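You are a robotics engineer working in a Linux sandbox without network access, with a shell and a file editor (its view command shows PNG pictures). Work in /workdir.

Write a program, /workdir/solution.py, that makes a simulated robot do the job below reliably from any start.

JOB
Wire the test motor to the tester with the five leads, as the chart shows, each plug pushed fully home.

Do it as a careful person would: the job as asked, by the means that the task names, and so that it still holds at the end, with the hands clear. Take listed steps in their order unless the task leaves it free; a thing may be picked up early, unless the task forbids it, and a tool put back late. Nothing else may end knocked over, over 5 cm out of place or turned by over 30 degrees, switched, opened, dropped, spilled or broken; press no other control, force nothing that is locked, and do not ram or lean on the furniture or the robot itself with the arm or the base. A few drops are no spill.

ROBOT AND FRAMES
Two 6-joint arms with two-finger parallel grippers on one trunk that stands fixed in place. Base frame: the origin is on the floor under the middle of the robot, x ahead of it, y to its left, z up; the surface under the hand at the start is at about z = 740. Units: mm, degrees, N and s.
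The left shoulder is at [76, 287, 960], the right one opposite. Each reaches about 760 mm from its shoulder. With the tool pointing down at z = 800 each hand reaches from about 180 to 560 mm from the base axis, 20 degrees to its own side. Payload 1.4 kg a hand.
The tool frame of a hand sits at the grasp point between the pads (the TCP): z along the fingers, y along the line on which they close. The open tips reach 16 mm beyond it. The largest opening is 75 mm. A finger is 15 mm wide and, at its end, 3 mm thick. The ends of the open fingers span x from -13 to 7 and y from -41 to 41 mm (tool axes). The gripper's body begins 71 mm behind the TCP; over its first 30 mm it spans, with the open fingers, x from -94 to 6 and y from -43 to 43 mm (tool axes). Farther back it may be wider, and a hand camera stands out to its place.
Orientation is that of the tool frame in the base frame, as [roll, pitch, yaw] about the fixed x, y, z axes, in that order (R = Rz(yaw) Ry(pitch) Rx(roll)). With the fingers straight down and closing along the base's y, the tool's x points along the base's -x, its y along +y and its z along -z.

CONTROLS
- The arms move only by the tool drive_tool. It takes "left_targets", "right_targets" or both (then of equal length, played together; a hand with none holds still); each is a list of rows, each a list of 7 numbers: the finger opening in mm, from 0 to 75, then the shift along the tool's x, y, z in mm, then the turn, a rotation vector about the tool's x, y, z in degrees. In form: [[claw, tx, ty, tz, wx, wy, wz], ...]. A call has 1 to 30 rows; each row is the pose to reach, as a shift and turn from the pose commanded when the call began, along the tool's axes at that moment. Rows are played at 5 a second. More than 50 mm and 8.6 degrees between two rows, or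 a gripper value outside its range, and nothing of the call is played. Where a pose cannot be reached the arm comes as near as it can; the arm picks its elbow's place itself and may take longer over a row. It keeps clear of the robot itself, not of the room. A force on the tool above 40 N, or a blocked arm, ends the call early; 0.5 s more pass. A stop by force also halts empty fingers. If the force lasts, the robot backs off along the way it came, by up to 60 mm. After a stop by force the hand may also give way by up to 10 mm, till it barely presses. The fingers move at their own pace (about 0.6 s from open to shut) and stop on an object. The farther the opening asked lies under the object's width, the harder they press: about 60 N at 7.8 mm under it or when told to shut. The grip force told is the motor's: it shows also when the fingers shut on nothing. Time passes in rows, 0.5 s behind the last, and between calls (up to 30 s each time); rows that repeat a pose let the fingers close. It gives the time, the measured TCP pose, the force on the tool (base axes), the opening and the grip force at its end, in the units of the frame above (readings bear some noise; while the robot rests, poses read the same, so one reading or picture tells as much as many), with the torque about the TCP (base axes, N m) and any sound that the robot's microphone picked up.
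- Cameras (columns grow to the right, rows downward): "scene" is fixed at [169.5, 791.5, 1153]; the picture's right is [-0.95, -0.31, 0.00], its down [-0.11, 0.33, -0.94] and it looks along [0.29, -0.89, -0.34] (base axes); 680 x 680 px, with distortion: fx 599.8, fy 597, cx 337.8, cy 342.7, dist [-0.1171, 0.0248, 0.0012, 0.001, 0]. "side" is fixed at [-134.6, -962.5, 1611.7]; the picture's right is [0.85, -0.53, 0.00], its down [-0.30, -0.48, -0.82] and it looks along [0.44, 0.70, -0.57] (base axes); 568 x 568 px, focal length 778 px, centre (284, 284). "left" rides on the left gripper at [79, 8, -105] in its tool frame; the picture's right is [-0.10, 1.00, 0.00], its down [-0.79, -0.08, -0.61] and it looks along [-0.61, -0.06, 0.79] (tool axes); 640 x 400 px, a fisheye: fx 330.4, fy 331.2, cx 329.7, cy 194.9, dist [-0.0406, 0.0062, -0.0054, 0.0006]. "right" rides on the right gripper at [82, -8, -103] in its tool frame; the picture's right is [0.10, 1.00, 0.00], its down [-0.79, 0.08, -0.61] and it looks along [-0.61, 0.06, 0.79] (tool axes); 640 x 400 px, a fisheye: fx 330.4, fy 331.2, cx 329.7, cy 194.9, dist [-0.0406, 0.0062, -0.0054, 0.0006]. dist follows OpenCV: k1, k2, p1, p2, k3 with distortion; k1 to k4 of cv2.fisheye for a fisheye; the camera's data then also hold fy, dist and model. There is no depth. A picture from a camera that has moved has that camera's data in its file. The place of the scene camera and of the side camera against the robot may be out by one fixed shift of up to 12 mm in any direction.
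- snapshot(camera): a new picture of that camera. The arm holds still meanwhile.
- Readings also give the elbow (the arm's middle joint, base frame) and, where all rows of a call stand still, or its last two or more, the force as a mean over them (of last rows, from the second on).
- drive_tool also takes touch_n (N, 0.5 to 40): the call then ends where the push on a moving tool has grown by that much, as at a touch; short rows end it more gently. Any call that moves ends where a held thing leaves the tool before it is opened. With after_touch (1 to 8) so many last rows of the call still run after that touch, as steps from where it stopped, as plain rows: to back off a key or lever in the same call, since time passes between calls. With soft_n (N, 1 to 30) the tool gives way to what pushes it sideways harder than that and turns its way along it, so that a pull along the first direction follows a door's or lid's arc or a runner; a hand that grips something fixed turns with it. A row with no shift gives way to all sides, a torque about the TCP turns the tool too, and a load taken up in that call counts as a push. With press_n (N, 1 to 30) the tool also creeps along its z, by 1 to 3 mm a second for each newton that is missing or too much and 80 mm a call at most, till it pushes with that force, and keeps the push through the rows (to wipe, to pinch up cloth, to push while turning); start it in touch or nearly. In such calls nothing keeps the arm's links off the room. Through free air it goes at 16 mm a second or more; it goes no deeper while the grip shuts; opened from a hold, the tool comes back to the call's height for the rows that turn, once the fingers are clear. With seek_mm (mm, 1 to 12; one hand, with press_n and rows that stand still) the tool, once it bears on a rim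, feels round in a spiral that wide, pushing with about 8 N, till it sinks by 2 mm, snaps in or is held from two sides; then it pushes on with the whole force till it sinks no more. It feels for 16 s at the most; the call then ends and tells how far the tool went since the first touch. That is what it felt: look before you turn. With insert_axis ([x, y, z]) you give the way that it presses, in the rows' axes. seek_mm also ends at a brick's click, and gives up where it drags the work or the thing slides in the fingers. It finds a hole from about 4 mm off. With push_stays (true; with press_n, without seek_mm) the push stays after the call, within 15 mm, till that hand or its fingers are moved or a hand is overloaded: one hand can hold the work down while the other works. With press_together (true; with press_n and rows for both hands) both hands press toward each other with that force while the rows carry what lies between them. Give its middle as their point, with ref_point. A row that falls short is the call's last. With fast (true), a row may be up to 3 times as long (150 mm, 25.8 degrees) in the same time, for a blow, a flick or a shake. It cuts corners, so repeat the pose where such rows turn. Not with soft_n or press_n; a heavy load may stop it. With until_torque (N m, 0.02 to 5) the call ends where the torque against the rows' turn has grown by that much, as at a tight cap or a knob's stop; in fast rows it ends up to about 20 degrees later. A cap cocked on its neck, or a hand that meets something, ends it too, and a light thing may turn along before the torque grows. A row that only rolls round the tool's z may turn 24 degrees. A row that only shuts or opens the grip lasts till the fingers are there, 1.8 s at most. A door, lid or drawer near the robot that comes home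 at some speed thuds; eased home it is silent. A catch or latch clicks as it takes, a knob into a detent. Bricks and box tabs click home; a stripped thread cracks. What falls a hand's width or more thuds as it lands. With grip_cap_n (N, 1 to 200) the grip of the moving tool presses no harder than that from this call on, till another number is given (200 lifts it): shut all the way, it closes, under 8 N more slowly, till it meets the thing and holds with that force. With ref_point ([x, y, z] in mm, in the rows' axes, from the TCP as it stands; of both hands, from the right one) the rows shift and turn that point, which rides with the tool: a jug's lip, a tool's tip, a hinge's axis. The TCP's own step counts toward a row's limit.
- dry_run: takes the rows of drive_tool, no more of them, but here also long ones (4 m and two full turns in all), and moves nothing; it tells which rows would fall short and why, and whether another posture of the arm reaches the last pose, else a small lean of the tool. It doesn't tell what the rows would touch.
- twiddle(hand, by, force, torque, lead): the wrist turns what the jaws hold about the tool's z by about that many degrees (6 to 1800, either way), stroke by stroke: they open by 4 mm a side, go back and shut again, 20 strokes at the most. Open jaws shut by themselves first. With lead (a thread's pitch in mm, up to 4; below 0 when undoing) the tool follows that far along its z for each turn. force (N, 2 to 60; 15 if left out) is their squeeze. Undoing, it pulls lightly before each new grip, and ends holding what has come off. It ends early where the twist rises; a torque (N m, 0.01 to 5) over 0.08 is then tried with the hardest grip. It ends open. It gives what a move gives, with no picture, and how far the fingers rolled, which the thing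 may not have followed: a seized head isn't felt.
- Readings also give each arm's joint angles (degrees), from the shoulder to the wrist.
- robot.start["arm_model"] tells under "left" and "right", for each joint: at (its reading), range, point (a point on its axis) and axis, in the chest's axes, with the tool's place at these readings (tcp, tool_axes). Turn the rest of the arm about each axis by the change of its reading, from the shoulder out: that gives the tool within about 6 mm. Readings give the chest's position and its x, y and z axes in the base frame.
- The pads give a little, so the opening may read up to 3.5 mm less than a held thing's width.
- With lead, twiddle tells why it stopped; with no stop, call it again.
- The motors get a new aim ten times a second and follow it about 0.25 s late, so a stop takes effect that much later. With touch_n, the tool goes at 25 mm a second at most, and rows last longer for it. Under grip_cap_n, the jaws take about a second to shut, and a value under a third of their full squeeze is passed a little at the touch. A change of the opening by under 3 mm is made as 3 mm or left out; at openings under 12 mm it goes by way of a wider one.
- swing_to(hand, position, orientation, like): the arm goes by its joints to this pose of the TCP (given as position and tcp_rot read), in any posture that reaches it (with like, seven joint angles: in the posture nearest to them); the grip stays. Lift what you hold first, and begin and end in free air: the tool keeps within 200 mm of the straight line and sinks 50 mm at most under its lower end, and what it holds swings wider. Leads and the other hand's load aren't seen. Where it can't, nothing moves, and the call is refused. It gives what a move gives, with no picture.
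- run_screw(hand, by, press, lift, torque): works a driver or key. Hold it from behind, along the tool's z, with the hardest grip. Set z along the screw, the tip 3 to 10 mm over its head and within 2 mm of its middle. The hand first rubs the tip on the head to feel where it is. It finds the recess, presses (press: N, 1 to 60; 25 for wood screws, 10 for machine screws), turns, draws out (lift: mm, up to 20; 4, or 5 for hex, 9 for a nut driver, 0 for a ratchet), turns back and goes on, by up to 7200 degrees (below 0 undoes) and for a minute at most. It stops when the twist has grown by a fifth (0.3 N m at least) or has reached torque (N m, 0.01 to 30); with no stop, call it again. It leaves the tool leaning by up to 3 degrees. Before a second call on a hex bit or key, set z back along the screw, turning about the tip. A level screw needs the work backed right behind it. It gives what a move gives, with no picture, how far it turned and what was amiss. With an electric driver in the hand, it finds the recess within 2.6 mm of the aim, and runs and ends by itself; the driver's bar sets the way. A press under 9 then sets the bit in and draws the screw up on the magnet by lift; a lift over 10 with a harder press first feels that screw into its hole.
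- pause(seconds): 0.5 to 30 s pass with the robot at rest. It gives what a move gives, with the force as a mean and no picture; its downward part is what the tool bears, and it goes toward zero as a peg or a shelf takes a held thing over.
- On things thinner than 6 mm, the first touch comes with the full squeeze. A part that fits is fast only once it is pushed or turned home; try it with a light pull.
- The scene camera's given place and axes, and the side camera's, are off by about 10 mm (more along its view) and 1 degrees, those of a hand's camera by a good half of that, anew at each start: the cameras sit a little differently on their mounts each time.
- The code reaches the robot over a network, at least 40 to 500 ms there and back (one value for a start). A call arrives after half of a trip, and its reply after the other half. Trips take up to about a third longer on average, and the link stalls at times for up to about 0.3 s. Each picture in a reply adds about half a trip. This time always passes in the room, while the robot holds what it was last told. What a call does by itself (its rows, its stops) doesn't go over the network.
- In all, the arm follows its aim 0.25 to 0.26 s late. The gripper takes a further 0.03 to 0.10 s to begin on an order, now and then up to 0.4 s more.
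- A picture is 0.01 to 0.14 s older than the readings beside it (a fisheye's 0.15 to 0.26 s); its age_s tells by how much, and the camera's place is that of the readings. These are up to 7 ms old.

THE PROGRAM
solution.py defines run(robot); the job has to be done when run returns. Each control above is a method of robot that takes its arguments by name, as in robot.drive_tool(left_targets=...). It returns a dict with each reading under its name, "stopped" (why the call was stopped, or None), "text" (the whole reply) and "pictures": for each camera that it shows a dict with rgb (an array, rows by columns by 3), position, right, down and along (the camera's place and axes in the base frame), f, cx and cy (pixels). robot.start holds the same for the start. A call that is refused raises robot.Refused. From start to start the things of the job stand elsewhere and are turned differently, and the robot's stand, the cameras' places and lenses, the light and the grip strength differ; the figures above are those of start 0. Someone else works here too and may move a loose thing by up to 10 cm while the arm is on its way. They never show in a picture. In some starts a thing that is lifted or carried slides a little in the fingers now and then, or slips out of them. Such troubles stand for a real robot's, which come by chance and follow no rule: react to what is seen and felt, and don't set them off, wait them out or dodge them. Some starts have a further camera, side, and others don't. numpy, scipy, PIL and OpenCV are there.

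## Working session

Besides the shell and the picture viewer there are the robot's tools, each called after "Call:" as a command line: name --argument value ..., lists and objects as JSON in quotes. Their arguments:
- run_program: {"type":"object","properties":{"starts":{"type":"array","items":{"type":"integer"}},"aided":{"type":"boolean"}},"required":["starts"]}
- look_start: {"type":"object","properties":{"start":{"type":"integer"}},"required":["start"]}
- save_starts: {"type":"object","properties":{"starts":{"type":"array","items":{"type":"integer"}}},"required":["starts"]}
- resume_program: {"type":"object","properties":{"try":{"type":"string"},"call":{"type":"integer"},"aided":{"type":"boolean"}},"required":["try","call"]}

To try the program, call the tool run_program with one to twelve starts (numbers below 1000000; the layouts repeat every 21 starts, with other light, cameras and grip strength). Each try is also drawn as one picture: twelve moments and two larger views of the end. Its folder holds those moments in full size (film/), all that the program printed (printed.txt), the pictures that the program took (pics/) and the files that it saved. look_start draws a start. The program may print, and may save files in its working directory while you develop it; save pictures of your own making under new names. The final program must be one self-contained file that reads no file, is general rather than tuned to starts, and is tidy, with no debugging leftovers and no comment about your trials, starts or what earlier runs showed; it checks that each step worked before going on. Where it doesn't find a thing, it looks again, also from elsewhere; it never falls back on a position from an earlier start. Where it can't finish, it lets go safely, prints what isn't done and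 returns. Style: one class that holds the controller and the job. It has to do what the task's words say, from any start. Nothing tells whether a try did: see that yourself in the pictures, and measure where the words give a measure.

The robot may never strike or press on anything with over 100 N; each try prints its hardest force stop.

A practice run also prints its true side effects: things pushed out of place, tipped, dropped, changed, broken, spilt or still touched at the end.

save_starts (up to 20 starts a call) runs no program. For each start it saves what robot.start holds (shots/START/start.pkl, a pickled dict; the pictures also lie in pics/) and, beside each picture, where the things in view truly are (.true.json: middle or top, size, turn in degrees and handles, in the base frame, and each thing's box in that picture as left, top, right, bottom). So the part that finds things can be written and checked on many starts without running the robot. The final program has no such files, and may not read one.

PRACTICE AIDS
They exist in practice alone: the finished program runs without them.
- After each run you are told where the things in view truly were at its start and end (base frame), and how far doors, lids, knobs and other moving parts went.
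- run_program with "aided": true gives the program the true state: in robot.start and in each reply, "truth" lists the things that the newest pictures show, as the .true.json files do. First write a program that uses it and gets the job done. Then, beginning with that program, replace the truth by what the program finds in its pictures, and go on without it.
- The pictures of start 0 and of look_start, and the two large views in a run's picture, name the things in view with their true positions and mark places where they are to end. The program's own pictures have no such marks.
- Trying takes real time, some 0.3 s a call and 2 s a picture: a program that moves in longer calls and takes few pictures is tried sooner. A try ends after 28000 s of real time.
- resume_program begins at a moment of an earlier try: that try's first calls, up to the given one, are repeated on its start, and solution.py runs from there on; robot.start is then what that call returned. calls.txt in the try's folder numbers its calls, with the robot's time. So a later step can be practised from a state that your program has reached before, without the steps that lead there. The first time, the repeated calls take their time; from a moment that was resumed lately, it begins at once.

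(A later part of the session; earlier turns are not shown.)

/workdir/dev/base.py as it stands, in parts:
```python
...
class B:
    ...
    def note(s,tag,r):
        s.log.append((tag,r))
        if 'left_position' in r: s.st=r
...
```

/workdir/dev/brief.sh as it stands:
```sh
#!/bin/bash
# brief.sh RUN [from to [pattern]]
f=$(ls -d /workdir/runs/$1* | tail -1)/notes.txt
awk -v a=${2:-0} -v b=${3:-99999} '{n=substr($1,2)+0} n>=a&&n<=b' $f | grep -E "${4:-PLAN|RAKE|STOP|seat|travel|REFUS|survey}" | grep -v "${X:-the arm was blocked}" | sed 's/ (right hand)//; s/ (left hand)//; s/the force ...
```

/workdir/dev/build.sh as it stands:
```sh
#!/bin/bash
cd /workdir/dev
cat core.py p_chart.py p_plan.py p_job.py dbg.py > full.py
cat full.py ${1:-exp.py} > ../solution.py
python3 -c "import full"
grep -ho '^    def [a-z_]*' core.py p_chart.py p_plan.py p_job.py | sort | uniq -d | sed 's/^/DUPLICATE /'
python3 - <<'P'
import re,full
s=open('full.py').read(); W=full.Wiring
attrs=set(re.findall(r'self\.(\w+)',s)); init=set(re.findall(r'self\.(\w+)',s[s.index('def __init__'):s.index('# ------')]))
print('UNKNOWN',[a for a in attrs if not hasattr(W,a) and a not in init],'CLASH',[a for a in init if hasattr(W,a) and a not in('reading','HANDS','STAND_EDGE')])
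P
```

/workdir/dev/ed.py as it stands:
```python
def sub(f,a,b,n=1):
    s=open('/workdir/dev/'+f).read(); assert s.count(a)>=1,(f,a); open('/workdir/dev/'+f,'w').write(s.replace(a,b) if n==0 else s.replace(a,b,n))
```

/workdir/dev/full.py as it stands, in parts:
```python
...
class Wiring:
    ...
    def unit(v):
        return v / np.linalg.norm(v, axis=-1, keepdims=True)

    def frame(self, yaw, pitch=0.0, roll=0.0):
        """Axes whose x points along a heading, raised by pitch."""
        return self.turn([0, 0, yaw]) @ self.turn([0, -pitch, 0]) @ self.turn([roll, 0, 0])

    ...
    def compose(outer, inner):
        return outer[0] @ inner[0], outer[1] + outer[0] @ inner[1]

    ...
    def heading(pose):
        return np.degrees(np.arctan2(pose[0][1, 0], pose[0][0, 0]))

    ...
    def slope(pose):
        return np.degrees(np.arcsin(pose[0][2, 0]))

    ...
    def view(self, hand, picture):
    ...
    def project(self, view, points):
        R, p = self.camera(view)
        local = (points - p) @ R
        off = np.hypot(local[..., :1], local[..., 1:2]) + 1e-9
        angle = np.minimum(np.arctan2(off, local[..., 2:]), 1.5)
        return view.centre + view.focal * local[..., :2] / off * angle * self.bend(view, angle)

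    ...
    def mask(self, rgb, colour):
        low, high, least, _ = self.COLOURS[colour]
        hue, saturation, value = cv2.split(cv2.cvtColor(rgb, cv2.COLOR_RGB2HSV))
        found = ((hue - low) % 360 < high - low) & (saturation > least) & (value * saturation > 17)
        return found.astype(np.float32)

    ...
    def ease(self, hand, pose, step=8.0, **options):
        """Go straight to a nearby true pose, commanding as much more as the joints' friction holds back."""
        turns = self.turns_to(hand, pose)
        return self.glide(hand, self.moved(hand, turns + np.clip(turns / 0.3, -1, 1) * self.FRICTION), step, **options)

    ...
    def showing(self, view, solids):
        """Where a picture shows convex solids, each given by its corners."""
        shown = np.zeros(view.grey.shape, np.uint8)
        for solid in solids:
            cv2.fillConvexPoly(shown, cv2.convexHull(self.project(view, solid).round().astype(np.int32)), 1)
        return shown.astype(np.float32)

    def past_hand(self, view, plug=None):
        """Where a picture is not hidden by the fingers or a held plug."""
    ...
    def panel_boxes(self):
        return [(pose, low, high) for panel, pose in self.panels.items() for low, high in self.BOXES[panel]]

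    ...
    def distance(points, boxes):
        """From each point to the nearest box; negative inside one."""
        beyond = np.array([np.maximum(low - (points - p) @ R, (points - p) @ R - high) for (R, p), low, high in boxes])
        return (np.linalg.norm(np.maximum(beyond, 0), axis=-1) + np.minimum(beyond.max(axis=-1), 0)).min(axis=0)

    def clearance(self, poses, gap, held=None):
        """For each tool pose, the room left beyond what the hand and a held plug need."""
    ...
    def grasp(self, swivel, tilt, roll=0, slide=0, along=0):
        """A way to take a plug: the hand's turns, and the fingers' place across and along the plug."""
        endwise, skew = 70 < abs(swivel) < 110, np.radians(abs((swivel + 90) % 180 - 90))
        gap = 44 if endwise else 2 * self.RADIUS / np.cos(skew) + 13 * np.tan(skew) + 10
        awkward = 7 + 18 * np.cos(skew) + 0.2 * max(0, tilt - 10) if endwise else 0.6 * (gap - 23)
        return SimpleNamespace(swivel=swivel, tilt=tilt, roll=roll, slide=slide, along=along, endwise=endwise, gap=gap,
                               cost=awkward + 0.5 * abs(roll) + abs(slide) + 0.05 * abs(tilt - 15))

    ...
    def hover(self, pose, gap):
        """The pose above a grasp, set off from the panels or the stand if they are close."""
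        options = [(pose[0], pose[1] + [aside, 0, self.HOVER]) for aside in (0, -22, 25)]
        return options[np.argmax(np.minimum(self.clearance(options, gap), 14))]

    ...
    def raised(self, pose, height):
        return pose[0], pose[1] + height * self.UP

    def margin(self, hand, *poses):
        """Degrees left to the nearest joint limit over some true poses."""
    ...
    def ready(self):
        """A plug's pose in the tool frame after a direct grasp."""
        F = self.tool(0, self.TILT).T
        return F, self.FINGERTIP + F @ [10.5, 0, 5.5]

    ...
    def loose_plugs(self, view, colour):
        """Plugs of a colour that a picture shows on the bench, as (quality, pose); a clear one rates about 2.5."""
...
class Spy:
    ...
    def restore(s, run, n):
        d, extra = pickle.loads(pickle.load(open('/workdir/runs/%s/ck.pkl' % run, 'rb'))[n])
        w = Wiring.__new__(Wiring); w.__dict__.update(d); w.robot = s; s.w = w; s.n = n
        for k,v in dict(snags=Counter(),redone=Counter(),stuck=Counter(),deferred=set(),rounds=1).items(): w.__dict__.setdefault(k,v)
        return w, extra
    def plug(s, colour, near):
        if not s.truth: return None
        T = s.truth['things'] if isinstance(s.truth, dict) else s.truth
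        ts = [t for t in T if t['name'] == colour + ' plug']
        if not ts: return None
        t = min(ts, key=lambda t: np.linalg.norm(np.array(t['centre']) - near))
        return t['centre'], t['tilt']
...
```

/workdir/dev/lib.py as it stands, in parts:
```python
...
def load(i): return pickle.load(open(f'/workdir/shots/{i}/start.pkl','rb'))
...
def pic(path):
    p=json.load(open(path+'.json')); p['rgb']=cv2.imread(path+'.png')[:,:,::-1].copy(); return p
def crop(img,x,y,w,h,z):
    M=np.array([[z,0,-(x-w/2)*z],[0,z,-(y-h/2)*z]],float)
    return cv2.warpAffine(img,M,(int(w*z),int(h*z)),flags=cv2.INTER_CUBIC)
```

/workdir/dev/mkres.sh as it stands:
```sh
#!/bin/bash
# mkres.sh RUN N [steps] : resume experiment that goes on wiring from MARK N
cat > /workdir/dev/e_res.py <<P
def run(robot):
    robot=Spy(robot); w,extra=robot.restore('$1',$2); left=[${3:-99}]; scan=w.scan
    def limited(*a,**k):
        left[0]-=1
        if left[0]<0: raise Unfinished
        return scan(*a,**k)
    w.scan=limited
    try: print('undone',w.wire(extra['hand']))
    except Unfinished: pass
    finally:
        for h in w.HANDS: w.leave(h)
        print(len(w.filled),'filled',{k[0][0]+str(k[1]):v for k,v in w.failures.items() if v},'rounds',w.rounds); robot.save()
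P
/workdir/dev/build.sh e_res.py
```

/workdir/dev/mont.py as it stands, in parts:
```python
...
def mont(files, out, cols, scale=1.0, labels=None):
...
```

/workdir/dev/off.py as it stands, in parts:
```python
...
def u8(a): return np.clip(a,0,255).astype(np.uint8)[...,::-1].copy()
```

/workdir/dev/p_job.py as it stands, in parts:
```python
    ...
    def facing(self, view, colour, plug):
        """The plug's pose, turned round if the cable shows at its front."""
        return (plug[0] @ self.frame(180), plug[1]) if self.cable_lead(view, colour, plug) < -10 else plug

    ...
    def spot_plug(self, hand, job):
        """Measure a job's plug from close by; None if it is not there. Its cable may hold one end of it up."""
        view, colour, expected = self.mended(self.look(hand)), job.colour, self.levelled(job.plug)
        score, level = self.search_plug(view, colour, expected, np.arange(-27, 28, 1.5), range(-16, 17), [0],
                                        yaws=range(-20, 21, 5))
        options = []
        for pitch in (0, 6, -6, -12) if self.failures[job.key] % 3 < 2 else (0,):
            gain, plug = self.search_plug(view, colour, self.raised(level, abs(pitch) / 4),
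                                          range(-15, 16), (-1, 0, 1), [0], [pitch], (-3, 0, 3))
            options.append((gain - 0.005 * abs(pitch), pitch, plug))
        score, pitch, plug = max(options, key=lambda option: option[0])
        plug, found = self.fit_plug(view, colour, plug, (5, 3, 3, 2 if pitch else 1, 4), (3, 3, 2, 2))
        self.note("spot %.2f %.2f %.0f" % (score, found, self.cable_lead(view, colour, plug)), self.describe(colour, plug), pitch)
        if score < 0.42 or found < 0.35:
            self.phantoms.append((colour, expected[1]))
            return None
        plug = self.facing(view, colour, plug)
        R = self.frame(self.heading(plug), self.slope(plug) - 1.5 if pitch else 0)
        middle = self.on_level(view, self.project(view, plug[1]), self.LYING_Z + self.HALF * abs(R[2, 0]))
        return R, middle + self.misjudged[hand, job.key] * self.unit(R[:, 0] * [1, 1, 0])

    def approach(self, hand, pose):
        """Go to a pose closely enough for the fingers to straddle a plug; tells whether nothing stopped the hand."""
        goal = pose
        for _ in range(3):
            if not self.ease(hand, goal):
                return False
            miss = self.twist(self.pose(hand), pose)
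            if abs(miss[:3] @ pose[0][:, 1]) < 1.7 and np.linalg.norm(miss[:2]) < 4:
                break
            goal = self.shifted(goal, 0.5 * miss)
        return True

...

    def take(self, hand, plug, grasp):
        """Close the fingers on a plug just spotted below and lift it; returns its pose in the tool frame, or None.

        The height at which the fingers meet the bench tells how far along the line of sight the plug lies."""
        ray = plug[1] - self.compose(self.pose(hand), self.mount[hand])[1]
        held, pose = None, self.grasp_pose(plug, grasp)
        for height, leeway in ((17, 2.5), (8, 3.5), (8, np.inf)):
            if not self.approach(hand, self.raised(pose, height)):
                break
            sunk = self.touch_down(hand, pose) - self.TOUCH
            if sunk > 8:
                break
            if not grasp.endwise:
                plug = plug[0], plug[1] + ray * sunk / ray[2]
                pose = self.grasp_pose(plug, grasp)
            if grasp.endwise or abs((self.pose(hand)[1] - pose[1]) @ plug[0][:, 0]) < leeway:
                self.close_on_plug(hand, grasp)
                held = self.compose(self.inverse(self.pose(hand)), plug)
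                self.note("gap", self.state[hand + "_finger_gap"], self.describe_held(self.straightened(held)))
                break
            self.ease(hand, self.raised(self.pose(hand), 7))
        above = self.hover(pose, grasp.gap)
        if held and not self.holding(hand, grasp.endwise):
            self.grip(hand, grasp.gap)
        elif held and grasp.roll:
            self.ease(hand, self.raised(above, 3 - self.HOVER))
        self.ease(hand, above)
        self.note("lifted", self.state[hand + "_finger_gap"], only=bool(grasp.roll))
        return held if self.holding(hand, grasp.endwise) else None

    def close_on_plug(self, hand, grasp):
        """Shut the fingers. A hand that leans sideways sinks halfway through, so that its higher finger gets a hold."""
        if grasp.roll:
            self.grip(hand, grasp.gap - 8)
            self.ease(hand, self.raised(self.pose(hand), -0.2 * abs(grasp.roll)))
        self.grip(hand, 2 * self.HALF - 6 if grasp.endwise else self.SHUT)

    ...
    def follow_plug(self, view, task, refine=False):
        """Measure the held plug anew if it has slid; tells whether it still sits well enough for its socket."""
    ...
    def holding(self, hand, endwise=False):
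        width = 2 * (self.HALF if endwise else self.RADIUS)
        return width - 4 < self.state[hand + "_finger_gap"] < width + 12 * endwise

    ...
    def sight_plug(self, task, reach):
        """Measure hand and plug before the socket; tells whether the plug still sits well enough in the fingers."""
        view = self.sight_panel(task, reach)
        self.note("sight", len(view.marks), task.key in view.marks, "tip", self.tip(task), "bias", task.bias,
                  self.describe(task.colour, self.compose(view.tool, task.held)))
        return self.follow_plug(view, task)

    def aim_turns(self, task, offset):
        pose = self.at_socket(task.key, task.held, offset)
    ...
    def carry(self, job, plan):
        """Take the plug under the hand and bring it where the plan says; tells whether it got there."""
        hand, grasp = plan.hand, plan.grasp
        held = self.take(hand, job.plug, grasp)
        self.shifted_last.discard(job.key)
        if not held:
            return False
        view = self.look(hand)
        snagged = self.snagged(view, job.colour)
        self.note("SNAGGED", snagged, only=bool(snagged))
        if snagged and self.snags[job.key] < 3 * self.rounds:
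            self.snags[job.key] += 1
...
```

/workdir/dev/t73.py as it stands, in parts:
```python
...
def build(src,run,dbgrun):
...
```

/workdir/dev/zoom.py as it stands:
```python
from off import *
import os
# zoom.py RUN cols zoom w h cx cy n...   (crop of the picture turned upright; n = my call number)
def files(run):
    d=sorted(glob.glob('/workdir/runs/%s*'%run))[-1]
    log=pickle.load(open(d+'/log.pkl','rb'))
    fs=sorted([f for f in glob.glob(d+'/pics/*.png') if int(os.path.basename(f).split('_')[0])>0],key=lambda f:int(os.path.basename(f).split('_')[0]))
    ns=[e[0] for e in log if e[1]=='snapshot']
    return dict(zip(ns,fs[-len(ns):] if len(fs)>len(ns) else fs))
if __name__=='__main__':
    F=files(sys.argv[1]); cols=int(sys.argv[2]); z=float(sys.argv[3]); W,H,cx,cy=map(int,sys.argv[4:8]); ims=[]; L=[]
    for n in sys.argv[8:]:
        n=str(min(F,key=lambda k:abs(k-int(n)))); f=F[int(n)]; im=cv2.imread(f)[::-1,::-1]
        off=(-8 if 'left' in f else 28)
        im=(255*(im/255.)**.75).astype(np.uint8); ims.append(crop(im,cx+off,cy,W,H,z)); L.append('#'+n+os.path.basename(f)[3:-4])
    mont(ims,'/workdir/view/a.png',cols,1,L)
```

View /workdir/view/a.png

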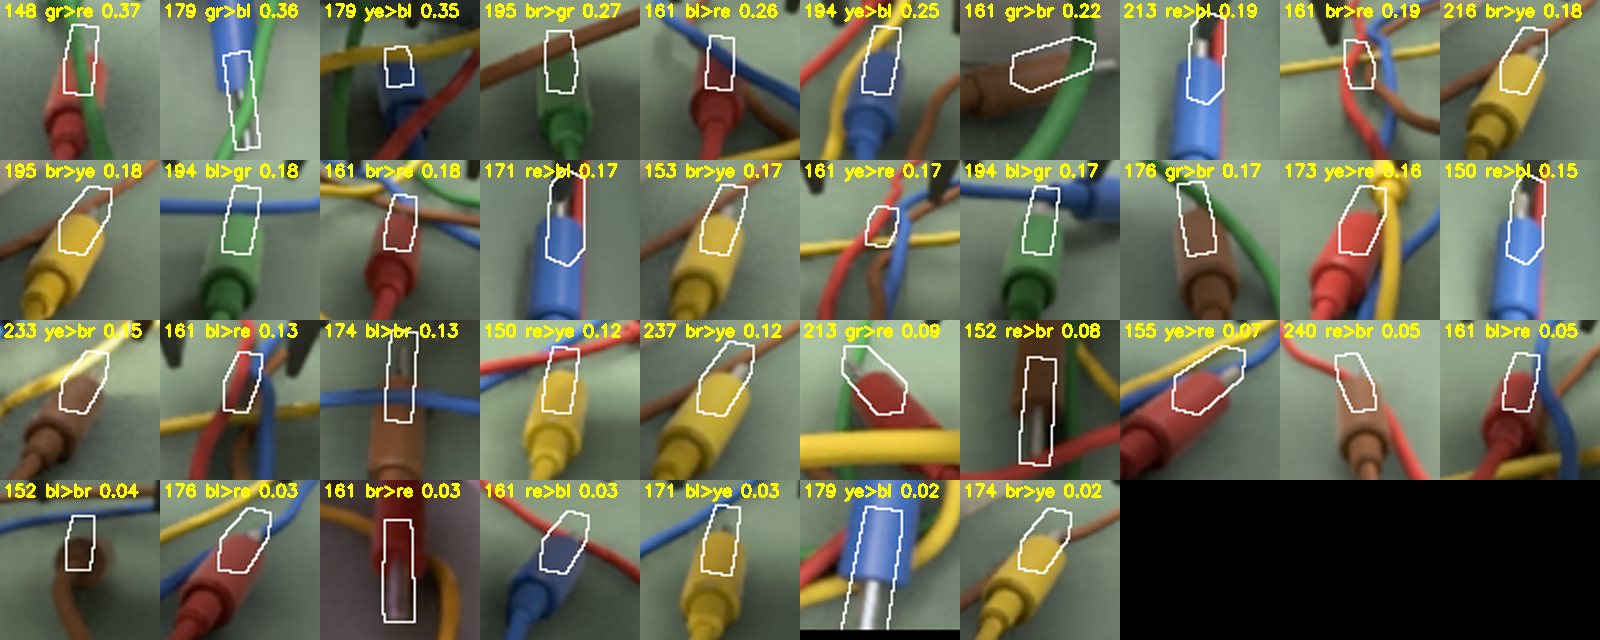

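```bash
cd /workdir/dev; sed -n 1,84p p_plan.py | grep -A9 "def clearance\|def hover\|def distance\|def margin\|def ready\|def panel_boxes" | grep -v "^--" | head -70; sed -n 494,498p core.py
cat > t75.py <<'E'
# a lead riding on the held plug's pin, seen before the socket
from off import *
from zoom import files
import re,itertools,os
from multiprocessing import Pool
def ride(w,view,colour,plug):
    zones=[w.showing(view,[plug[1]+np.array(list(itertools.product((15,31),(side*14,side*24),(-8,5))))@plug[0].T]) for side in (1,-1)]
    return {o:min((w.mask(view.rgb,o)*z).sum() for z in zones) for o in set(w.COLOURS)-{colour}},zones[0]+zones[1]
def tile(w,v,z,plug):
    rgb=255*(np.clip(v.rgb,0,255)/255)**.7; rgb[(cv2.dilate(z,np.ones((3,3)))-z)>0]=255; q=w.project(v,plug[1]+12*plug[0][:,0])
    return crop(u8(rgb),q[0],q[1],160,100,1.2)[::-1,::-1].copy()
def one(d):
    run=os.path.basename(d); res=[]; w,_=restore(run,0)
    log={e[0]:e for e in pickle.load(open(d+'/log.pkl','rb'))}; F=files(run); colour=None
    for l in open(d+'/notes.txt'):
        m=re.match(r'#(\d+) PLAN (\w+)',l)
        if m: colour=m[2]; first=True
        m=re.match(r'#(\d+) sight',l)
        if m and first:
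            first=False; n=int(m[1]); k=max(i for i in log if i<n and 'left_position' in log[i][3] and log[i][1]!='snapshot'); w.state=log[k][3]
            v=w.view(log[n][2]['camera'],pic(F[n][:-4])); plug=w.compose(v.tool,w.ready()); o,z=ride(w,v,colour,plug); c=max(o,key=o.get)
            res.append((run[-3:]+'#%d'%n,colour,c,o[c],tile(w,v,z,plug) if o[c]>0 else None))
    return res
if __name__=='__main__':
    ds=[d for r in sys.argv[1:] for d in sorted(glob.glob('/workdir/runs/%s_*'%r))]
    R=[x for r in Pool(8).map(one,ds) for x in r]
    import t73
    w,show,fs=t73.build('/workdir/dev/full.py','046_start255','../shots/255')
    for n in (366,444,516):
        v=show([f for f in fs if os.path.basename(f).startswith('%d_'%n)][0],11); plug=w.compose(v.tool,w.ready()); o,z=ride(w,v,'green',plug); c=max(o,key=o.get)
        R.append(('255#%d'%n,'green',c,o[c],tile(w,v,z,plug)))
    print(len(R),[(t,sum(x[3]>t for x in R)) for t in (0,10,20,40,80)])
    S=sorted([x for x in R if x[4] is not None],key=lambda x:-x[3])[:16]
    mont([x[4] for x in S],'/workdir/view/a.png',8,1,['%s %s>%s %d'%(x[0],x[2][:2],x[1][:2],x[3]) for x in S])
E
```

```text
    def panel_boxes(self):
        return [(pose, low, high) for panel, pose in self.panels.items() for low, high in self.BOXES[panel]]

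    def obstacles(self):
        """Boxes that the hands keep out of, as (pose, low corner, high corner)."""
        stand = [((np.eye(3), np.zeros(3)), (-300, -600, low), (self.stand_edge + more, 600, 857))
                 for low, more in ((782, -8), (810, 3))]
        plugs = [((self.panels[key[0]][0], self.socket(*key)), (-48, -8, -45), (0, 8, 8)) for key in self.filled]
        return stand + self.panel_boxes() + plugs

    def distance(points, boxes):
        """From each point to the nearest box; negative inside one."""
        beyond = np.array([np.maximum(low - (points - p) @ R, (points - p) @ R - high) for (R, p), low, high in boxes])
        return (np.linalg.norm(np.maximum(beyond, 0), axis=-1) + np.minimum(beyond.max(axis=-1), 0)).min(axis=0)

    def clearance(self, poses, gap, held=None):
        """For each tool pose, the room left beyond what the hand and a held plug need."""
        points, room = self.hull(gap)
        if held:
            points = np.vstack([points, held[1] + np.outer([-15, 0, 15, 27], held[0][:, 0])])
            room = np.r_[room, 7, 7, 7, 6]
        world = np.array([points @ R.T + p for R, p in poses])
        height = np.where(points[:, 2] < -20, world[..., 2] - self.TABLE, np.inf)
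        return (np.minimum(height, self.distance(world, self.obstacles())) - room).min(axis=1)

    def hover(self, pose, gap):
        """The pose above a grasp, set off from the panels or the stand if they are close."""
        options = [(pose[0], pose[1] + [aside, 0, self.HOVER]) for aside in (0, -22, 25)]
        return options[np.argmax(np.minimum(self.clearance(options, gap), 14))]

    def crowding(self, colour, pose, gap):
        """How much of the other leads lies where the fingers come down."""
        R, p = pose
        others = np.vstack([points for name, points in self.clutter.items() if name != colour])
        tip = p + R @ [1, 0, 13]
    def ease(self, hand, pose, step=8.0, **options):
        """Go straight to a nearby true pose, commanding as much more as the joints' friction holds back."""
        turns = self.turns_to(hand, pose)
        return self.glide(hand, self.moved(hand, turns + np.clip(turns / 0.3, -1, 1) * self.FRICTION), step, **options)
```

Call:
save_starts --starts '[255]'

```text
shots/255: start.pkl, pics/000_scene.true.json, pics/000_right.true.json, pics/000_left.true.json, pics/000_side.true.json
```

```bash
cd /workdir/dev; timeout 550 python3 t75.py 040 042 043 045
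```

```text
multiprocessing.pool.RemoteTraceback: 
"""
Traceback (most recent call last):
  File "/workdir/dev/t75.py", line 13, in one
    run=os.path.basename(d); res=[]; w,_=restore(run,0)
                                         ~~~~~~~^^^^^^^
  File "/workdir/dev/off.py", line 49, in restore
    n=tag if tag in ck else sorted(ck)[tag]
                            ~~~~~~~~~~^^^^^
IndexError: list index out of range
"""

The above exception was the direct cause of the following exception:

Traceback (most recent call last):
  File "/workdir/dev/t75.py", line 26, in <module>
    R=[x for r in Pool(8).map(one,ds) for x in r]
                  ~~~~~~~~~~~^^^^^^^^
IndexError: list index out of range
```

View /workdir/view/a.png

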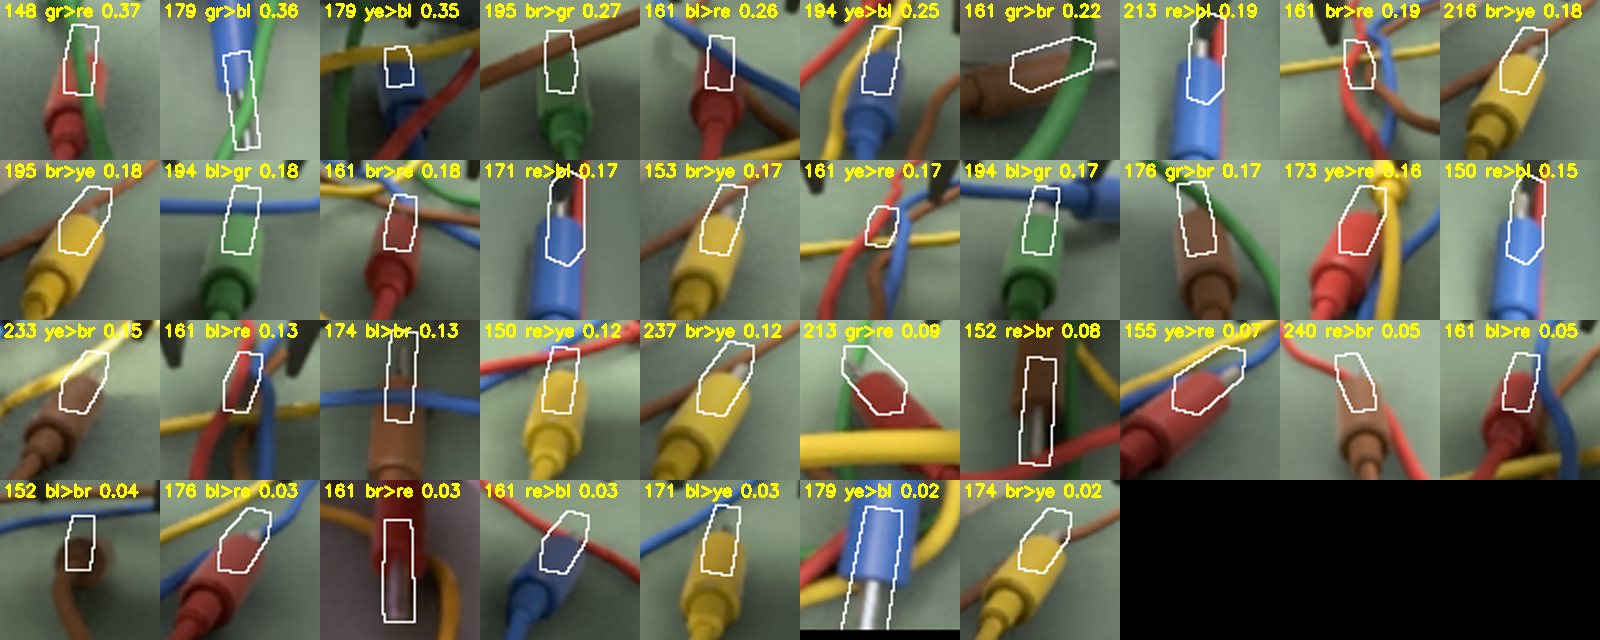

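```bash
cd /workdir/dev; sed -i 's/res=\[\]; w,_=restore(run,0)/res=[]\n    try: w,_=restore(run,0)\n    except IndexError: return res/' t75.py; timeout 550 python3 t75.py 040 042 043 045 2>&1 | tail -4
```

```text
441 [(0, np.int64(15)), (10, np.int64(5)), (20, np.int64(3)), (40, np.int64(3)), (80, np.int64(3))]
```

View /workdir/view/a.png

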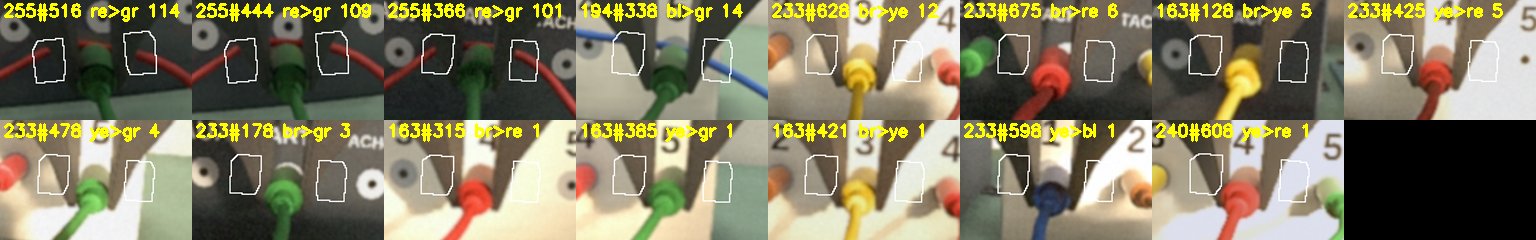

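```bash
cd /workdir/dev; python3 - <<'E'
from ed import sub
sub('p_job.py','''        plug = self.facing(view, colour, plug)
        R = self.frame(self.heading(plug), self.slope(plug) - 1.5 if pitch else 0)
''','''        plug = self.facing(view, colour, plug)
        job.overlaid = max(self.covers(view, colour, plug, (5, 31), (-3, 3), (0, 7))) > 0.1
        R = self.frame(self.heading(plug), self.slope(plug) - 1.5 if pitch else 0)
''')
sub('p_job.py','''    def approach(self, hand, pose):
''','''    def covers(self, view, colour, pose, *box):
        """For each of the other leads, the share that it covers in the picture of a box given in a pose's axes."""
        zone = self.showing(view, [np.array(list(itertools.product(*box))) @ pose[0].T + pose[1]])
        masks = [cv2.morphologyEx(self.mask(view.rgb, other), cv2.MORPH_OPEN, np.ones((3, 3)))
                 for other in self.COLOURS if other != colour]
        return np.sum(masks * zone, axis=(1, 2)) / max(zone.sum(), 1)

    def approach(self, hand, pose):
''')
sub('p_job.py','''    def take(self, hand, plug, grasp):
''','''    def take(self, hand, plug, grasp, overlaid):
''')
sub('p_job.py','''        above = self.hover(pose, grasp.gap)
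        if held and not self.holding(hand, grasp.endwise):
''','''        if held and overlaid and self.holding(hand):
            pose = self.draw_back(hand, held, pose)
        above = self.hover(pose, grasp.gap)
        if held and not self.holding(hand, grasp.endwise):
''')
sub('p_job.py','''    def close_on_plug(self, hand, grasp):
''','''    def draw_back(self, hand, held, pose):
        """Slide a plug just taken out from under the lead that lies across its pin; returns the pose to lift from."""
        R, p = self.compose(pose, held)
        back = -self.unit(R[:, 0] * [1, 1, 0])
        for length in (45, 35, 25):
            goal = pose[0], pose[1] + length * back
            room = self.distance(p + np.outer([length + 30], back), self.panel_boxes())[0]
            if min(room, self.clearance([goal], 12)[0], self.margin(hand, goal, self.hover(goal, 12))) > 2:
                self.ease(hand, self.raised(pose, 5))
                self.ease(hand, self.raised(goal, 5), 6)
                self.note("DRAWN", length)
                return goal
        self.note("DRAWN", 0)
        return pose

    def close_on_plug(self, hand, grasp):
''')
sub('p_job.py','self.take(hand, job.plug, grasp)','self.take(hand, job.plug, grasp, job.overlaid)')
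sub('p_job.py','''        """Measure hand and plug before the socket; tells whether the plug still sits well enough in the fingers."""
''','''        """Measure hand and plug before the socket; tells whether the plug is held well, with no lead over its pin."""
''')
sub('p_job.py','''        return self.follow_plug(view, task)

    def aim_turns''','''        plug = self.compose(view.tool, task.held)
        sides = [self.covers(view, task.colour, plug, (15, 31), span, (-8, 10)) for span in ((14, 26), (-26, -14))]
        draped = np.min(sides, axis=0).max() > 0.03 and self.failures[task.key] % 3 < 2
        self.note("DRAPED %.3f" % np.min(sides, axis=0).max(), only=np.min(sides, axis=0).max() > 0.01)
        return not draped and self.follow_plug(view, task)

    def aim_turns''')
s=open('t75.py').read()
a=s.index('def ride'); b=s.index('def tile')
s=s[:a]+'''def ride(w,view,colour,plug):
    o=np.min([w.covers(view,colour,plug,(15,31),sp,(-8,10)) for sp in ((14,26),(-26,-14))],axis=0)*1000
    return dict(zip([c for c in w.COLOURS if c!=colour],o)),np.zeros(view.grey.shape,np.float32)
'''+s[b:]
s=s.replace("if m and first:","if m:").replace("    S=sorted(","    print(sorted([(int(x[3]),x[0],x[2]) for x in R])[::-1][:22])\n    S=sorted(")
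open('t75.py','w').write(s)
E
./build.sh; timeout 570 python3 t75.py 040 042 043 045 2>&1 | tail -4; python3 - <<'E'
import pickle
R=pickle.load(open('/tmp/t74.pkl','rb'))
for x in sorted(R,key=lambda x:-x[4])[:24]:
    ck=pickle.load(open('/workdir/runs/%s/ck.pkl'%x[0],'rb'))
    print(x[0],x[1],x[3],'>',x[2],'%.2f'%x[4],'mark',max(n for n in ck if n<=x[1]),end=' | ')
E
```

```text
UNKNOWN [] CLASH []
2210 [(0, np.int64(36)), (10, np.int64(32)), (20, np.int64(26)), (40, np.int64(4)), (80, np.int64(3))]
[(125, '255#366', 'red'), (122, '255#516', 'red'), (119, '255#444', 'red'), (48, '194#340', 'blue'), (37, '194#338', 'blue'), (37, '163#423', 'brown'), (35, '194#290', 'blue'), (35, '163#354', 'brown'), (35, '163#315', 'brown'), (33, '163#317', 'brown'), (31, '194#298', 'blue'), (29, '194#306', 'blue'), (28, '194#300', 'blue'), (28, '163#421', 'brown'), (28, '163#358', 'brown'), (26, '194#350', 'blue'), (26, '194#346', 'blue'), (26, '194#304', 'blue'), (25, '194#354', 'blue'), (24, '194#348', 'blue'), (24, '194#296', 'blue'), (24, '194#288', 'blue')]
040_start148 313 green > red 0.37 mark 304 | 042_start179 1038 green > blue 0.36 mark 1028 | 042_start179 1054 yellow > blue 0.35 mark 1041 | 042_start195 302 brown > green 0.27 mark 290 | 040_start161 1584 blue > red 0.26 mark 1576 | 043_start194 479 yellow > blue 0.25 mark 471 | 040_start161 881 green > brown 0.22 mark 852 | 043_start213 40 red > blue 0.19 mark 24 | 040_start161 1380 brown > red 0.19 mark 1352 | 042_start216 68 brown > yellow 0.18 mark 60 | 042_start195 130 brown > yellow 0.18 mark 121 | 043_start194 329 blue > green 0.18 mark 316 | 040_start161 1800 brown > red 0.18 mark 1791 | 042_start171 41 red > blue 0.17 mark 25 | 040_start153 68 brown > yellow 0.17 mark 55 | 040_start161 1383 yellow > red 0.17 mark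 1352 | 043_start194 275 blue > green 0.17 mark 266 | 042_start176 124 green > brown 0.17 mark 116 | 042_start173 324 yellow > red 0.16 mark 315 | 040_start150 44 red > blue 0.15 mark 28 | 045_start233 243 yellow > brown 0.15 mark 235 | 040_start161 1386 blue > red 0.13 mark 1352 | 040_start174 541 blue > brown 0.13 mark 532 | 040_start150 89 red > yellow 0.12 mark 81 | 
```

```bash
cd /workdir/dev; python3 - <<'E'
from ed import sub
sub('p_job.py','''        masks = [cv2.morphologyEx(self.mask(view.rgb, other)''','''        zone *= cv2.erode(self.past_hand(view), np.ones((7, 7)))
        masks = [cv2.morphologyEx(self.mask(view.rgb, other)''')
sub('p_job.py','for span in ((14, 26), (-26, -14))]','for span in ((14, 30), (-30, -14))]')
sub('t75.py','((14,26),(-26,-14))','((14,30),(-30,-14))')
E
./build.sh; timeout 570 python3 t75.py 040 042 043 045 2>&1 | tail -4; python3 - <<'E'
from off import *
import t73,os
w,show,fs=t73.build('/workdir/dev/full.py','046_start255','../shots/255')
for n in (349,434,505):
    v=show([f for f in fs if os.path.basename(f).startswith('%d_'%n)][0],34)
    for q,plug in sorted(w.loose_plugs(v,'green'),key=lambda e:-e[0])[:1]: print(n,round(q,2),plug[1],w.covers(v,'green',plug,(5,31),(-3,3),(0,7)))
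E
```

```text
UNKNOWN [] CLASH []
2210 [(0, np.int64(25)), (10, np.int64(25)), (20, np.int64(25)), (40, np.int64(24)), (80, np.int64(12))]
[(260, '255#366', 'red'), (210, '255#444', 'red'), (208, '255#516', 'red'), (104, '194#340', 'blue'), (99, '194#290', 'blue'), (97, '194#338', 'blue'), (92, '194#306', 'blue'), (92, '194#304', 'blue'), (90, '194#300', 'blue'), (87, '194#298', 'blue'), (83, '194#296', 'blue'), (83, '194#288', 'blue'), (75, '194#286', 'blue'), (73, '194#346', 'blue'), (71, '194#350', 'blue'), (66, '194#360', 'blue'), (66, '194#354', 'blue'), (66, '194#294', 'blue'), (64, '194#356', 'blue'), (59, '194#364', 'blue'), (59, '194#348', 'blue'), (57, '194#358', 'blue')]Traceback (most recent call last):
  File "<stdin>", line 6, in <module>
  File "sol", line 1115, in loose_plugs
  File "sol", line 1111, in seated
KeyError: 'green'
```

```bash
cd /workdir/dev; sed -i 's/np.min(sides, axis=0).max() > 0.03 and/np.min(sides, axis=0).max() > 0.04 and/' p_job.py; python3 - <<'E'
from off import *
import t73,os
w,show,fs=t73.build('/workdir/dev/full.py','046_start255','../shots/255'); w.chart={'green':[]}
for n in (349,434,505):
    v=show([f for f in fs if os.path.basename(f).startswith('%d_'%n)][0],34)
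    for q,plug in sorted(w.loose_plugs(v,'green'),key=lambda e:-e[0])[:1]: print(n,round(q,2),plug[1],w.covers(v,'green',plug,(5,31),(-3,3),(0,7)))
E
./mkres.sh 043_start194 266 2; W=140 ./brief.sh 043_start194 266 345 'PLAN|spot|seat|SNAG'
```

```text
349 2.47 [340.6  79.9 746.2] [0.  0.1 0.  0. ]
434 2.56 [361.7 -15.6 746.1] [0.  0.2 0.  0. ]
505 2.61 [356.7 -14.5 745.8] [0.  0.2 0.  0. ]
UNKNOWN [] CLASH []
#266 seat (motor 1) brown 20 8 0.72 0.3 (410 -187 785 y1 p0) T(419 -192 785 t90)
#271 PLAN green (motor 4) right {0 41 0 0 -8.7 0 23 1.3 21.7} None False
#275 spot 0.62 0.77 46 (339 -350 744 y-67 p0.3) T(346 -348 746 t90) 0
#325 PLAN green (motor 4) right {0 41 0 0 -8.7 0 23 3 21.6} None False
#329 spot 0.62 0.79 51 (359 -352 744 y-45 p0.9) T(364 -352 747 t90) 0
```

Call:
resume_program --try "043_start194" --call 266 --aided true

```text
start 194: the program ran to its end; ended at 584 s after 66 calls; force stops 0; side effects: none; picture: runs/048_start194/film.png
truly, at the start (base frame, mm): brown lead middle [314.0, -15.0, 743.0]; brown plug middle [307.0, 252.0, 746.0], turned 1.0 degrees; brown plug middle [303.0, -282.0, 746.0], turned 173.0 degrees; blue lead middle [182.0, -90.0, 742.0]; blue plug middle [185.0, 184.0, 746.0], turned -15.0 degrees; blue plug middle [179.0, -364.0, 746.0], turned -164.0 degrees; green lead middle [370.0, -152.0, 744.0]; green plug middle [395.0, 118.0, 746.0], turned -4.0 degrees; green plug middle [342.0, -420.0, 746.0], turned 180.0 degrees; red lead middle [249.0, -149.0, 742.0]; red plug middle [246.0, 125.0, 746.0], turned -172.0 degrees; red plug middle [253.0, -423.0, 746.0], turned -154.0 degrees; yellow lead middle [294.0, -52.0, 745.0]; yellow plug middle [253.0, 210.0, 746.0], turned 179.0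 degrees; yellow plug middle [370.0, -310.0, 747.0], turned 9.0 degrees
truly, at the end (base frame, mm): brown lead middle [300.0, -21.0, 751.0]; brown plug middle [306.0, 243.0, 747.0], turned 179.0 degrees; brown plug middle [419.0, -192.0, 785.0], turned 86.0 degrees; blue lead middle [330.0, -176.0, 760.0]; blue plug middle [269.0, 46.0, 747.0], turned 54.0 degrees; blue plug middle [338.0, -389.0, 749.0], turned 60.0 degrees; green lead middle [312.0, -138.0, 760.0]; green plug middle [419.0, 35.0, 785.0], turned -92.0 degrees; green plug middle [419.0, -327.0, 785.0], turned -99.0 degrees; red lead middle [248.0, -149.0, 742.0]; red plug middle [245.0, 125.0, 747.0], turned -1.0 degrees; red plug middle [253.0, -423.0, 747.0], turned -178.0 degrees; yellow lead middle [287.0, -66.0, 751.0]; yellow plug middle [245.0, 199.0, 747.0], turned 6.0 degrees; yellow plug middle [419.0, -237.0, 785.0], turned -95.0 degrees; yellow t-shirt middle [425.0, -736.0, 775.0], its own corners (two of the hem, then the upper outer ends) [[430.0, -656.0, 742.0], [448.0, -731.0, 741.0], [327.0, -753.0, 741.0], [498.0, -676.0, 743.0]], the middle of its top edge [373.0, -828.0, 742.0], 17% lying open
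4 filled {'m2': 1} rounds 1
```

```bash
cd /workdir/dev; W=140 ./brief.sh 048_start194 266 345 'PLAN|spot|seat|SNAG|DRA|STOP'; python3 zoom.py 048_start194 6 1.2 200 170 320 225 $(grep -E "spot|held [0-9]|sight" ../runs/048_start194/notes.txt | cut -d' ' -f1 | tr -d '#' | uniq | head -3)
```

```text
#271 PLAN green (motor 4) right {0 41 0 0 -8.7 0 23 1.3 21.3} None False
#275 spot 0.62 0.78 48 (339 -350 744 y-67 p0.5) T(346 -348 746 t90) 0
#283 DRAWN 45
#300 seat (motor 4) green 20 7 0.72 0.3 (411 -322 785 y1 p0) T(419 -327 785 t90)
#304 PLAN green (tester 2) right {0 41 0 0 -8.7 0 23 1.3 21.7} None False
#308 spot 0.61 0.74 44 (343 158 745 y77 p0.1) T(354 147 747 t90) 0
#331 seat (tester 2) green 20 9 0.71 0.2 (408 40 785 y1 p0) T(419 35 785 t90)
```

View /workdir/view/a.png

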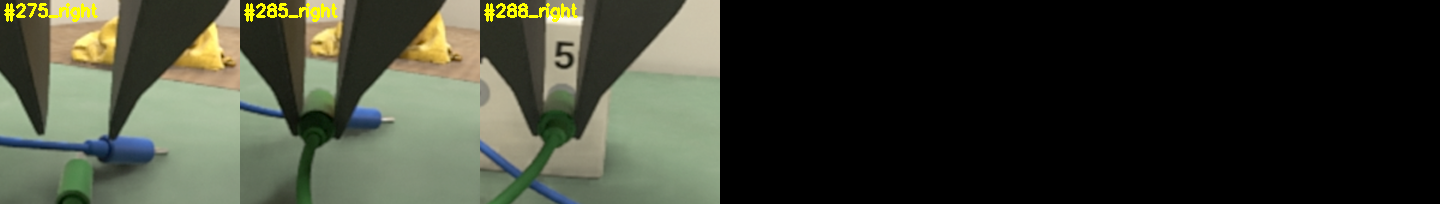

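```bash
cd /workdir/dev; sed -i 's/(5, 31), (-3, 3), (0, 7))) > 0.1$/(5, 31), (-3, 3), (0, 7))) > 0.05/' p_job.py; grep -c "(0, 7))) > 0.05" p_job.py; ./build.sh
```

```text
1
UNKNOWN [] CLASH []
```

Call:
save_starts --starts '[300,301,302,303,304,305,306,307,308,309,310,311,312,313,314,315,316,317,318,319]'

```text
shots/300: start.pkl, pics/000_scene.true.json, pics/000_right.true.json, pics/000_left.true.json, pics/000_side.true.json
shots/301: start.pkl, pics/000_scene.true.json, pics/000_right.true.json, pics/000_left.true.json, pics/000_side.true.json
shots/302: start.pkl, pics/000_scene.true.json, pics/000_right.true.json, pics/000_left.true.json, pics/000_side.true.json
shots/303: start.pkl, pics/000_scene.true.json, pics/000_right.true.json, pics/000_left.true.json, pics/000_side.true.json
shots/304: start.pkl, pics/000_scene.true.json, pics/000_right.true.json, pics/000_left.true.json, pics/000_side.true.json
shots/305: start.pkl, pics/000_scene.true.json, pics/000_right.true.json, pics/000_left.true.json, pics/000_side.true.json
shots/306: start.pkl, pics/000_scene.true.json, pics/000_right.true.json, pics/000_left.true.json, pics/000_side.true.json
shots/307: start.pkl, pics/000_scene.true.json, pics/000_right.true.json, pics/000_left.true.json, pics/000_side.true.json
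shots/308: start.pkl, pics/000_scene.true.json, pics/000_right.true.json, pics/000_left.true.json, pics/000_side.true.json
shots/309: start.pkl, pics/000_scene.true.json, pics/000_right.true.json, pics/000_left.true.json, pics/000_side.true.json
shots/310: start.pkl, pics/000_scene.true.json, pics/000_right.true.json, pics/000_left.true.json, pics/000_side.true.json
shots/311: start.pkl, pics/000_scene.true.json, pics/000_right.true.json, pics/000_left.true.json, pics/000_side.true.json
shots/312: start.pkl, pics/000_scene.true.json, pics/000_right.true.json, pics/000_left.true.json, pics/000_side.true.json
shots/313: start.pkl, pics/000_scene.true.json, pics/000_right.true.json, pics/000_left.true.json, pics/000_side.true.json
shots/314: start.pkl, pics/000_scene.true.json, pics/000_right.true.json, pics/000_left.true.json, pics/000_side.true.json
shots/315: start.pkl, pics/000_scene.true.json, pics/000_right.true.json, pics/000_left.true.json, pics/000_side.true.json
shots/316: start.pkl, pics/000_scene.true.json, pics/000_right.true.json, pics/000_left.true.json, pics/000_side.true.json
shots/317: start.pkl, pics/000_scene.true.json, pics/000_right.true.json, pics/000_left.true.json, pics/000_side.true.json
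shots/318: start.pkl, pics/000_scene.true.json, pics/000_right.true.json, pics/000_left.true.json, pics/000_side.true.json
shots/319: start.pkl, pics/000_scene.true.json, pics/000_right.true.json, pics/000_left.true.json, pics/000_side.true.json
```

Call:
save_starts --starts '[320,321,322,323,324,325,326,327,328,329,330,331,332,333,334,335,336,337,338,339]'

```text
shots/320: start.pkl, pics/000_scene.true.json, pics/000_right.true.json, pics/000_left.true.json, pics/000_side.true.json
shots/321: start.pkl, pics/000_scene.true.json, pics/000_right.true.json, pics/000_left.true.json, pics/000_side.true.json
shots/322: start.pkl, pics/000_scene.true.json, pics/000_right.true.json, pics/000_left.true.json, pics/000_side.true.json
shots/323: start.pkl, pics/000_scene.true.json, pics/000_right.true.json, pics/000_left.true.json, pics/000_side.true.json
shots/324: start.pkl, pics/000_scene.true.json, pics/000_right.true.json, pics/000_left.true.json, pics/000_side.true.json
shots/325: start.pkl, pics/000_scene.true.json, pics/000_right.true.json, pics/000_left.true.json, pics/000_side.true.json
shots/326: start.pkl, pics/000_scene.true.json, pics/000_right.true.json, pics/000_left.true.json, pics/000_side.true.json
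shots/327: start.pkl, pics/000_scene.true.json, pics/000_right.true.json, pics/000_left.true.json, pics/000_side.true.json
shots/328: start.pkl, pics/000_scene.true.json, pics/000_right.true.json, pics/000_left.true.json, pics/000_side.true.json
shots/329: start.pkl, pics/000_scene.true.json, pics/000_right.true.json, pics/000_left.true.json, pics/000_side.true.json
shots/330: start.pkl, pics/000_scene.true.json, pics/000_right.true.json, pics/000_left.true.json, pics/000_side.true.json
shots/331: start.pkl, pics/000_scene.true.json, pics/000_right.true.json, pics/000_left.true.json, pics/000_side.true.json
shots/332: start.pkl, pics/000_scene.true.json, pics/000_right.true.json, pics/000_left.true.json, pics/000_side.true.json
shots/333: start.pkl, pics/000_scene.true.json, pics/000_right.true.json, pics/000_left.true.json, pics/000_side.true.json
shots/334: start.pkl, pics/000_scene.true.json, pics/000_right.true.json, pics/000_left.true.json, pics/000_side.true.json
shots/335: start.pkl, pics/000_scene.true.json, pics/000_right.true.json, pics/000_left.true.json, pics/000_side.true.json
shots/336: start.pkl, pics/000_scene.true.json, pics/000_right.true.json, pics/000_left.true.json, pics/000_side.true.json
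shots/337: start.pkl, pics/000_scene.true.json, pics/000_right.true.json, pics/000_left.true.json, pics/000_side.true.json
shots/338: start.pkl, pics/000_scene.true.json, pics/000_right.true.json, pics/000_left.true.json, pics/000_side.true.json
shots/339: start.pkl, pics/000_scene.true.json, pics/000_right.true.json, pics/000_left.true.json, pics/000_side.true.json
```

Call:
save_starts --starts '[340,341,342,343,344,345,346,347,348,349,350,351,352,353,354,355,356,357,358,359]'

```text
shots/340: start.pkl, pics/000_scene.true.json, pics/000_right.true.json, pics/000_left.true.json, pics/000_side.true.json
shots/341: start.pkl, pics/000_scene.true.json, pics/000_right.true.json, pics/000_left.true.json, pics/000_side.true.json
shots/342: start.pkl, pics/000_scene.true.json, pics/000_right.true.json, pics/000_left.true.json, pics/000_side.true.json
shots/343: start.pkl, pics/000_scene.true.json, pics/000_right.true.json, pics/000_left.true.json, pics/000_side.true.json
shots/344: start.pkl, pics/000_scene.true.json, pics/000_right.true.json, pics/000_left.true.json, pics/000_side.true.json
shots/345: start.pkl, pics/000_scene.true.json, pics/000_right.true.json, pics/000_left.true.json, pics/000_side.true.json
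shots/346: start.pkl, pics/000_scene.true.json, pics/000_right.true.json, pics/000_left.true.json, pics/000_side.true.json
shots/347: start.pkl, pics/000_scene.true.json, pics/000_right.true.json, pics/000_left.true.json, pics/000_side.true.json
shots/348: start.pkl, pics/000_scene.true.json, pics/000_right.true.json, pics/000_left.true.json, pics/000_side.true.json
shots/349: start.pkl, pics/000_scene.true.json, pics/000_right.true.json, pics/000_left.true.json, pics/000_side.true.json
shots/350: start.pkl, pics/000_scene.true.json, pics/000_right.true.json, pics/000_left.true.json, pics/000_side.true.json
shots/351: start.pkl, pics/000_scene.true.json, pics/000_right.true.json, pics/000_left.true.json, pics/000_side.true.json
shots/352: start.pkl, pics/000_scene.true.json, pics/000_right.true.json, pics/000_left.true.json, pics/000_side.true.json
shots/353: start.pkl, pics/000_scene.true.json, pics/000_right.true.json, pics/000_left.true.json, pics/000_side.true.json
shots/354: start.pkl, pics/000_scene.true.json, pics/000_right.true.json, pics/000_left.true.json, pics/000_side.true.json
shots/355: start.pkl, pics/000_scene.true.json, pics/000_right.true.json, pics/000_left.true.json, pics/000_side.true.json
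shots/356: start.pkl, pics/000_scene.true.json, pics/000_right.true.json, pics/000_left.true.json, pics/000_side.true.json
shots/357: start.pkl, pics/000_scene.true.json, pics/000_right.true.json, pics/000_left.true.json, pics/000_side.true.json
shots/358: start.pkl, pics/000_scene.true.json, pics/000_right.true.json, pics/000_left.true.json, pics/000_side.true.json
shots/359: start.pkl, pics/000_scene.true.json, pics/000_right.true.json, pics/000_left.true.json, pics/000_side.true.json
```

Call:
save_starts --starts '[360,361,362,363,364,365,366,367,368,369,370,371,372,373,374,375,376,377,378,379]'

```text
shots/360: start.pkl, pics/000_scene.true.json, pics/000_right.true.json, pics/000_left.true.json, pics/000_side.true.json
shots/361: start.pkl, pics/000_scene.true.json, pics/000_right.true.json, pics/000_left.true.json, pics/000_side.true.json
shots/362: start.pkl, pics/000_scene.true.json, pics/000_right.true.json, pics/000_left.true.json, pics/000_side.true.json
shots/363: start.pkl, pics/000_scene.true.json, pics/000_right.true.json, pics/000_left.true.json, pics/000_side.true.json
shots/364: start.pkl, pics/000_scene.true.json, pics/000_right.true.json, pics/000_left.true.json, pics/000_side.true.json
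shots/365: start.pkl, pics/000_scene.true.json, pics/000_right.true.json, pics/000_left.true.json, pics/000_side.true.json
shots/366: start.pkl, pics/000_scene.true.json, pics/000_right.true.json, pics/000_left.true.json, pics/000_side.true.json
shots/367: start.pkl, pics/000_scene.true.json, pics/000_right.true.json, pics/000_left.true.json, pics/000_side.true.json
shots/368: start.pkl, pics/000_scene.true.json, pics/000_right.true.json, pics/000_left.true.json, pics/000_side.true.json
shots/369: start.pkl, pics/000_scene.true.json, pics/000_right.true.json, pics/000_left.true.json, pics/000_side.true.json
shots/370: start.pkl, pics/000_scene.true.json, pics/000_right.true.json, pics/000_left.true.json, pics/000_side.true.json
shots/371: start.pkl, pics/000_scene.true.json, pics/000_right.true.json, pics/000_left.true.json, pics/000_side.true.json
shots/372: start.pkl, pics/000_scene.true.json, pics/000_right.true.json, pics/000_left.true.json, pics/000_side.true.json
shots/373: start.pkl, pics/000_scene.true.json, pics/000_right.true.json, pics/000_left.true.json, pics/000_side.true.json
shots/374: start.pkl, pics/000_scene.true.json, pics/000_right.true.json, pics/000_left.true.json, pics/000_side.true.json
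shots/375: start.pkl, pics/000_scene.true.json, pics/000_right.true.json, pics/000_left.true.json, pics/000_side.true.json
shots/376: start.pkl, pics/000_scene.true.json, pics/000_right.true.json, pics/000_left.true.json, pics/000_side.true.json
shots/377: start.pkl, pics/000_scene.true.json, pics/000_right.true.json, pics/000_left.true.json, pics/000_side.true.json
shots/378: start.pkl, pics/000_scene.true.json, pics/000_right.true.json, pics/000_left.true.json, pics/000_side.true.json
shots/379: start.pkl, pics/000_scene.true.json, pics/000_right.true.json, pics/000_left.true.json, pics/000_side.true.json
```

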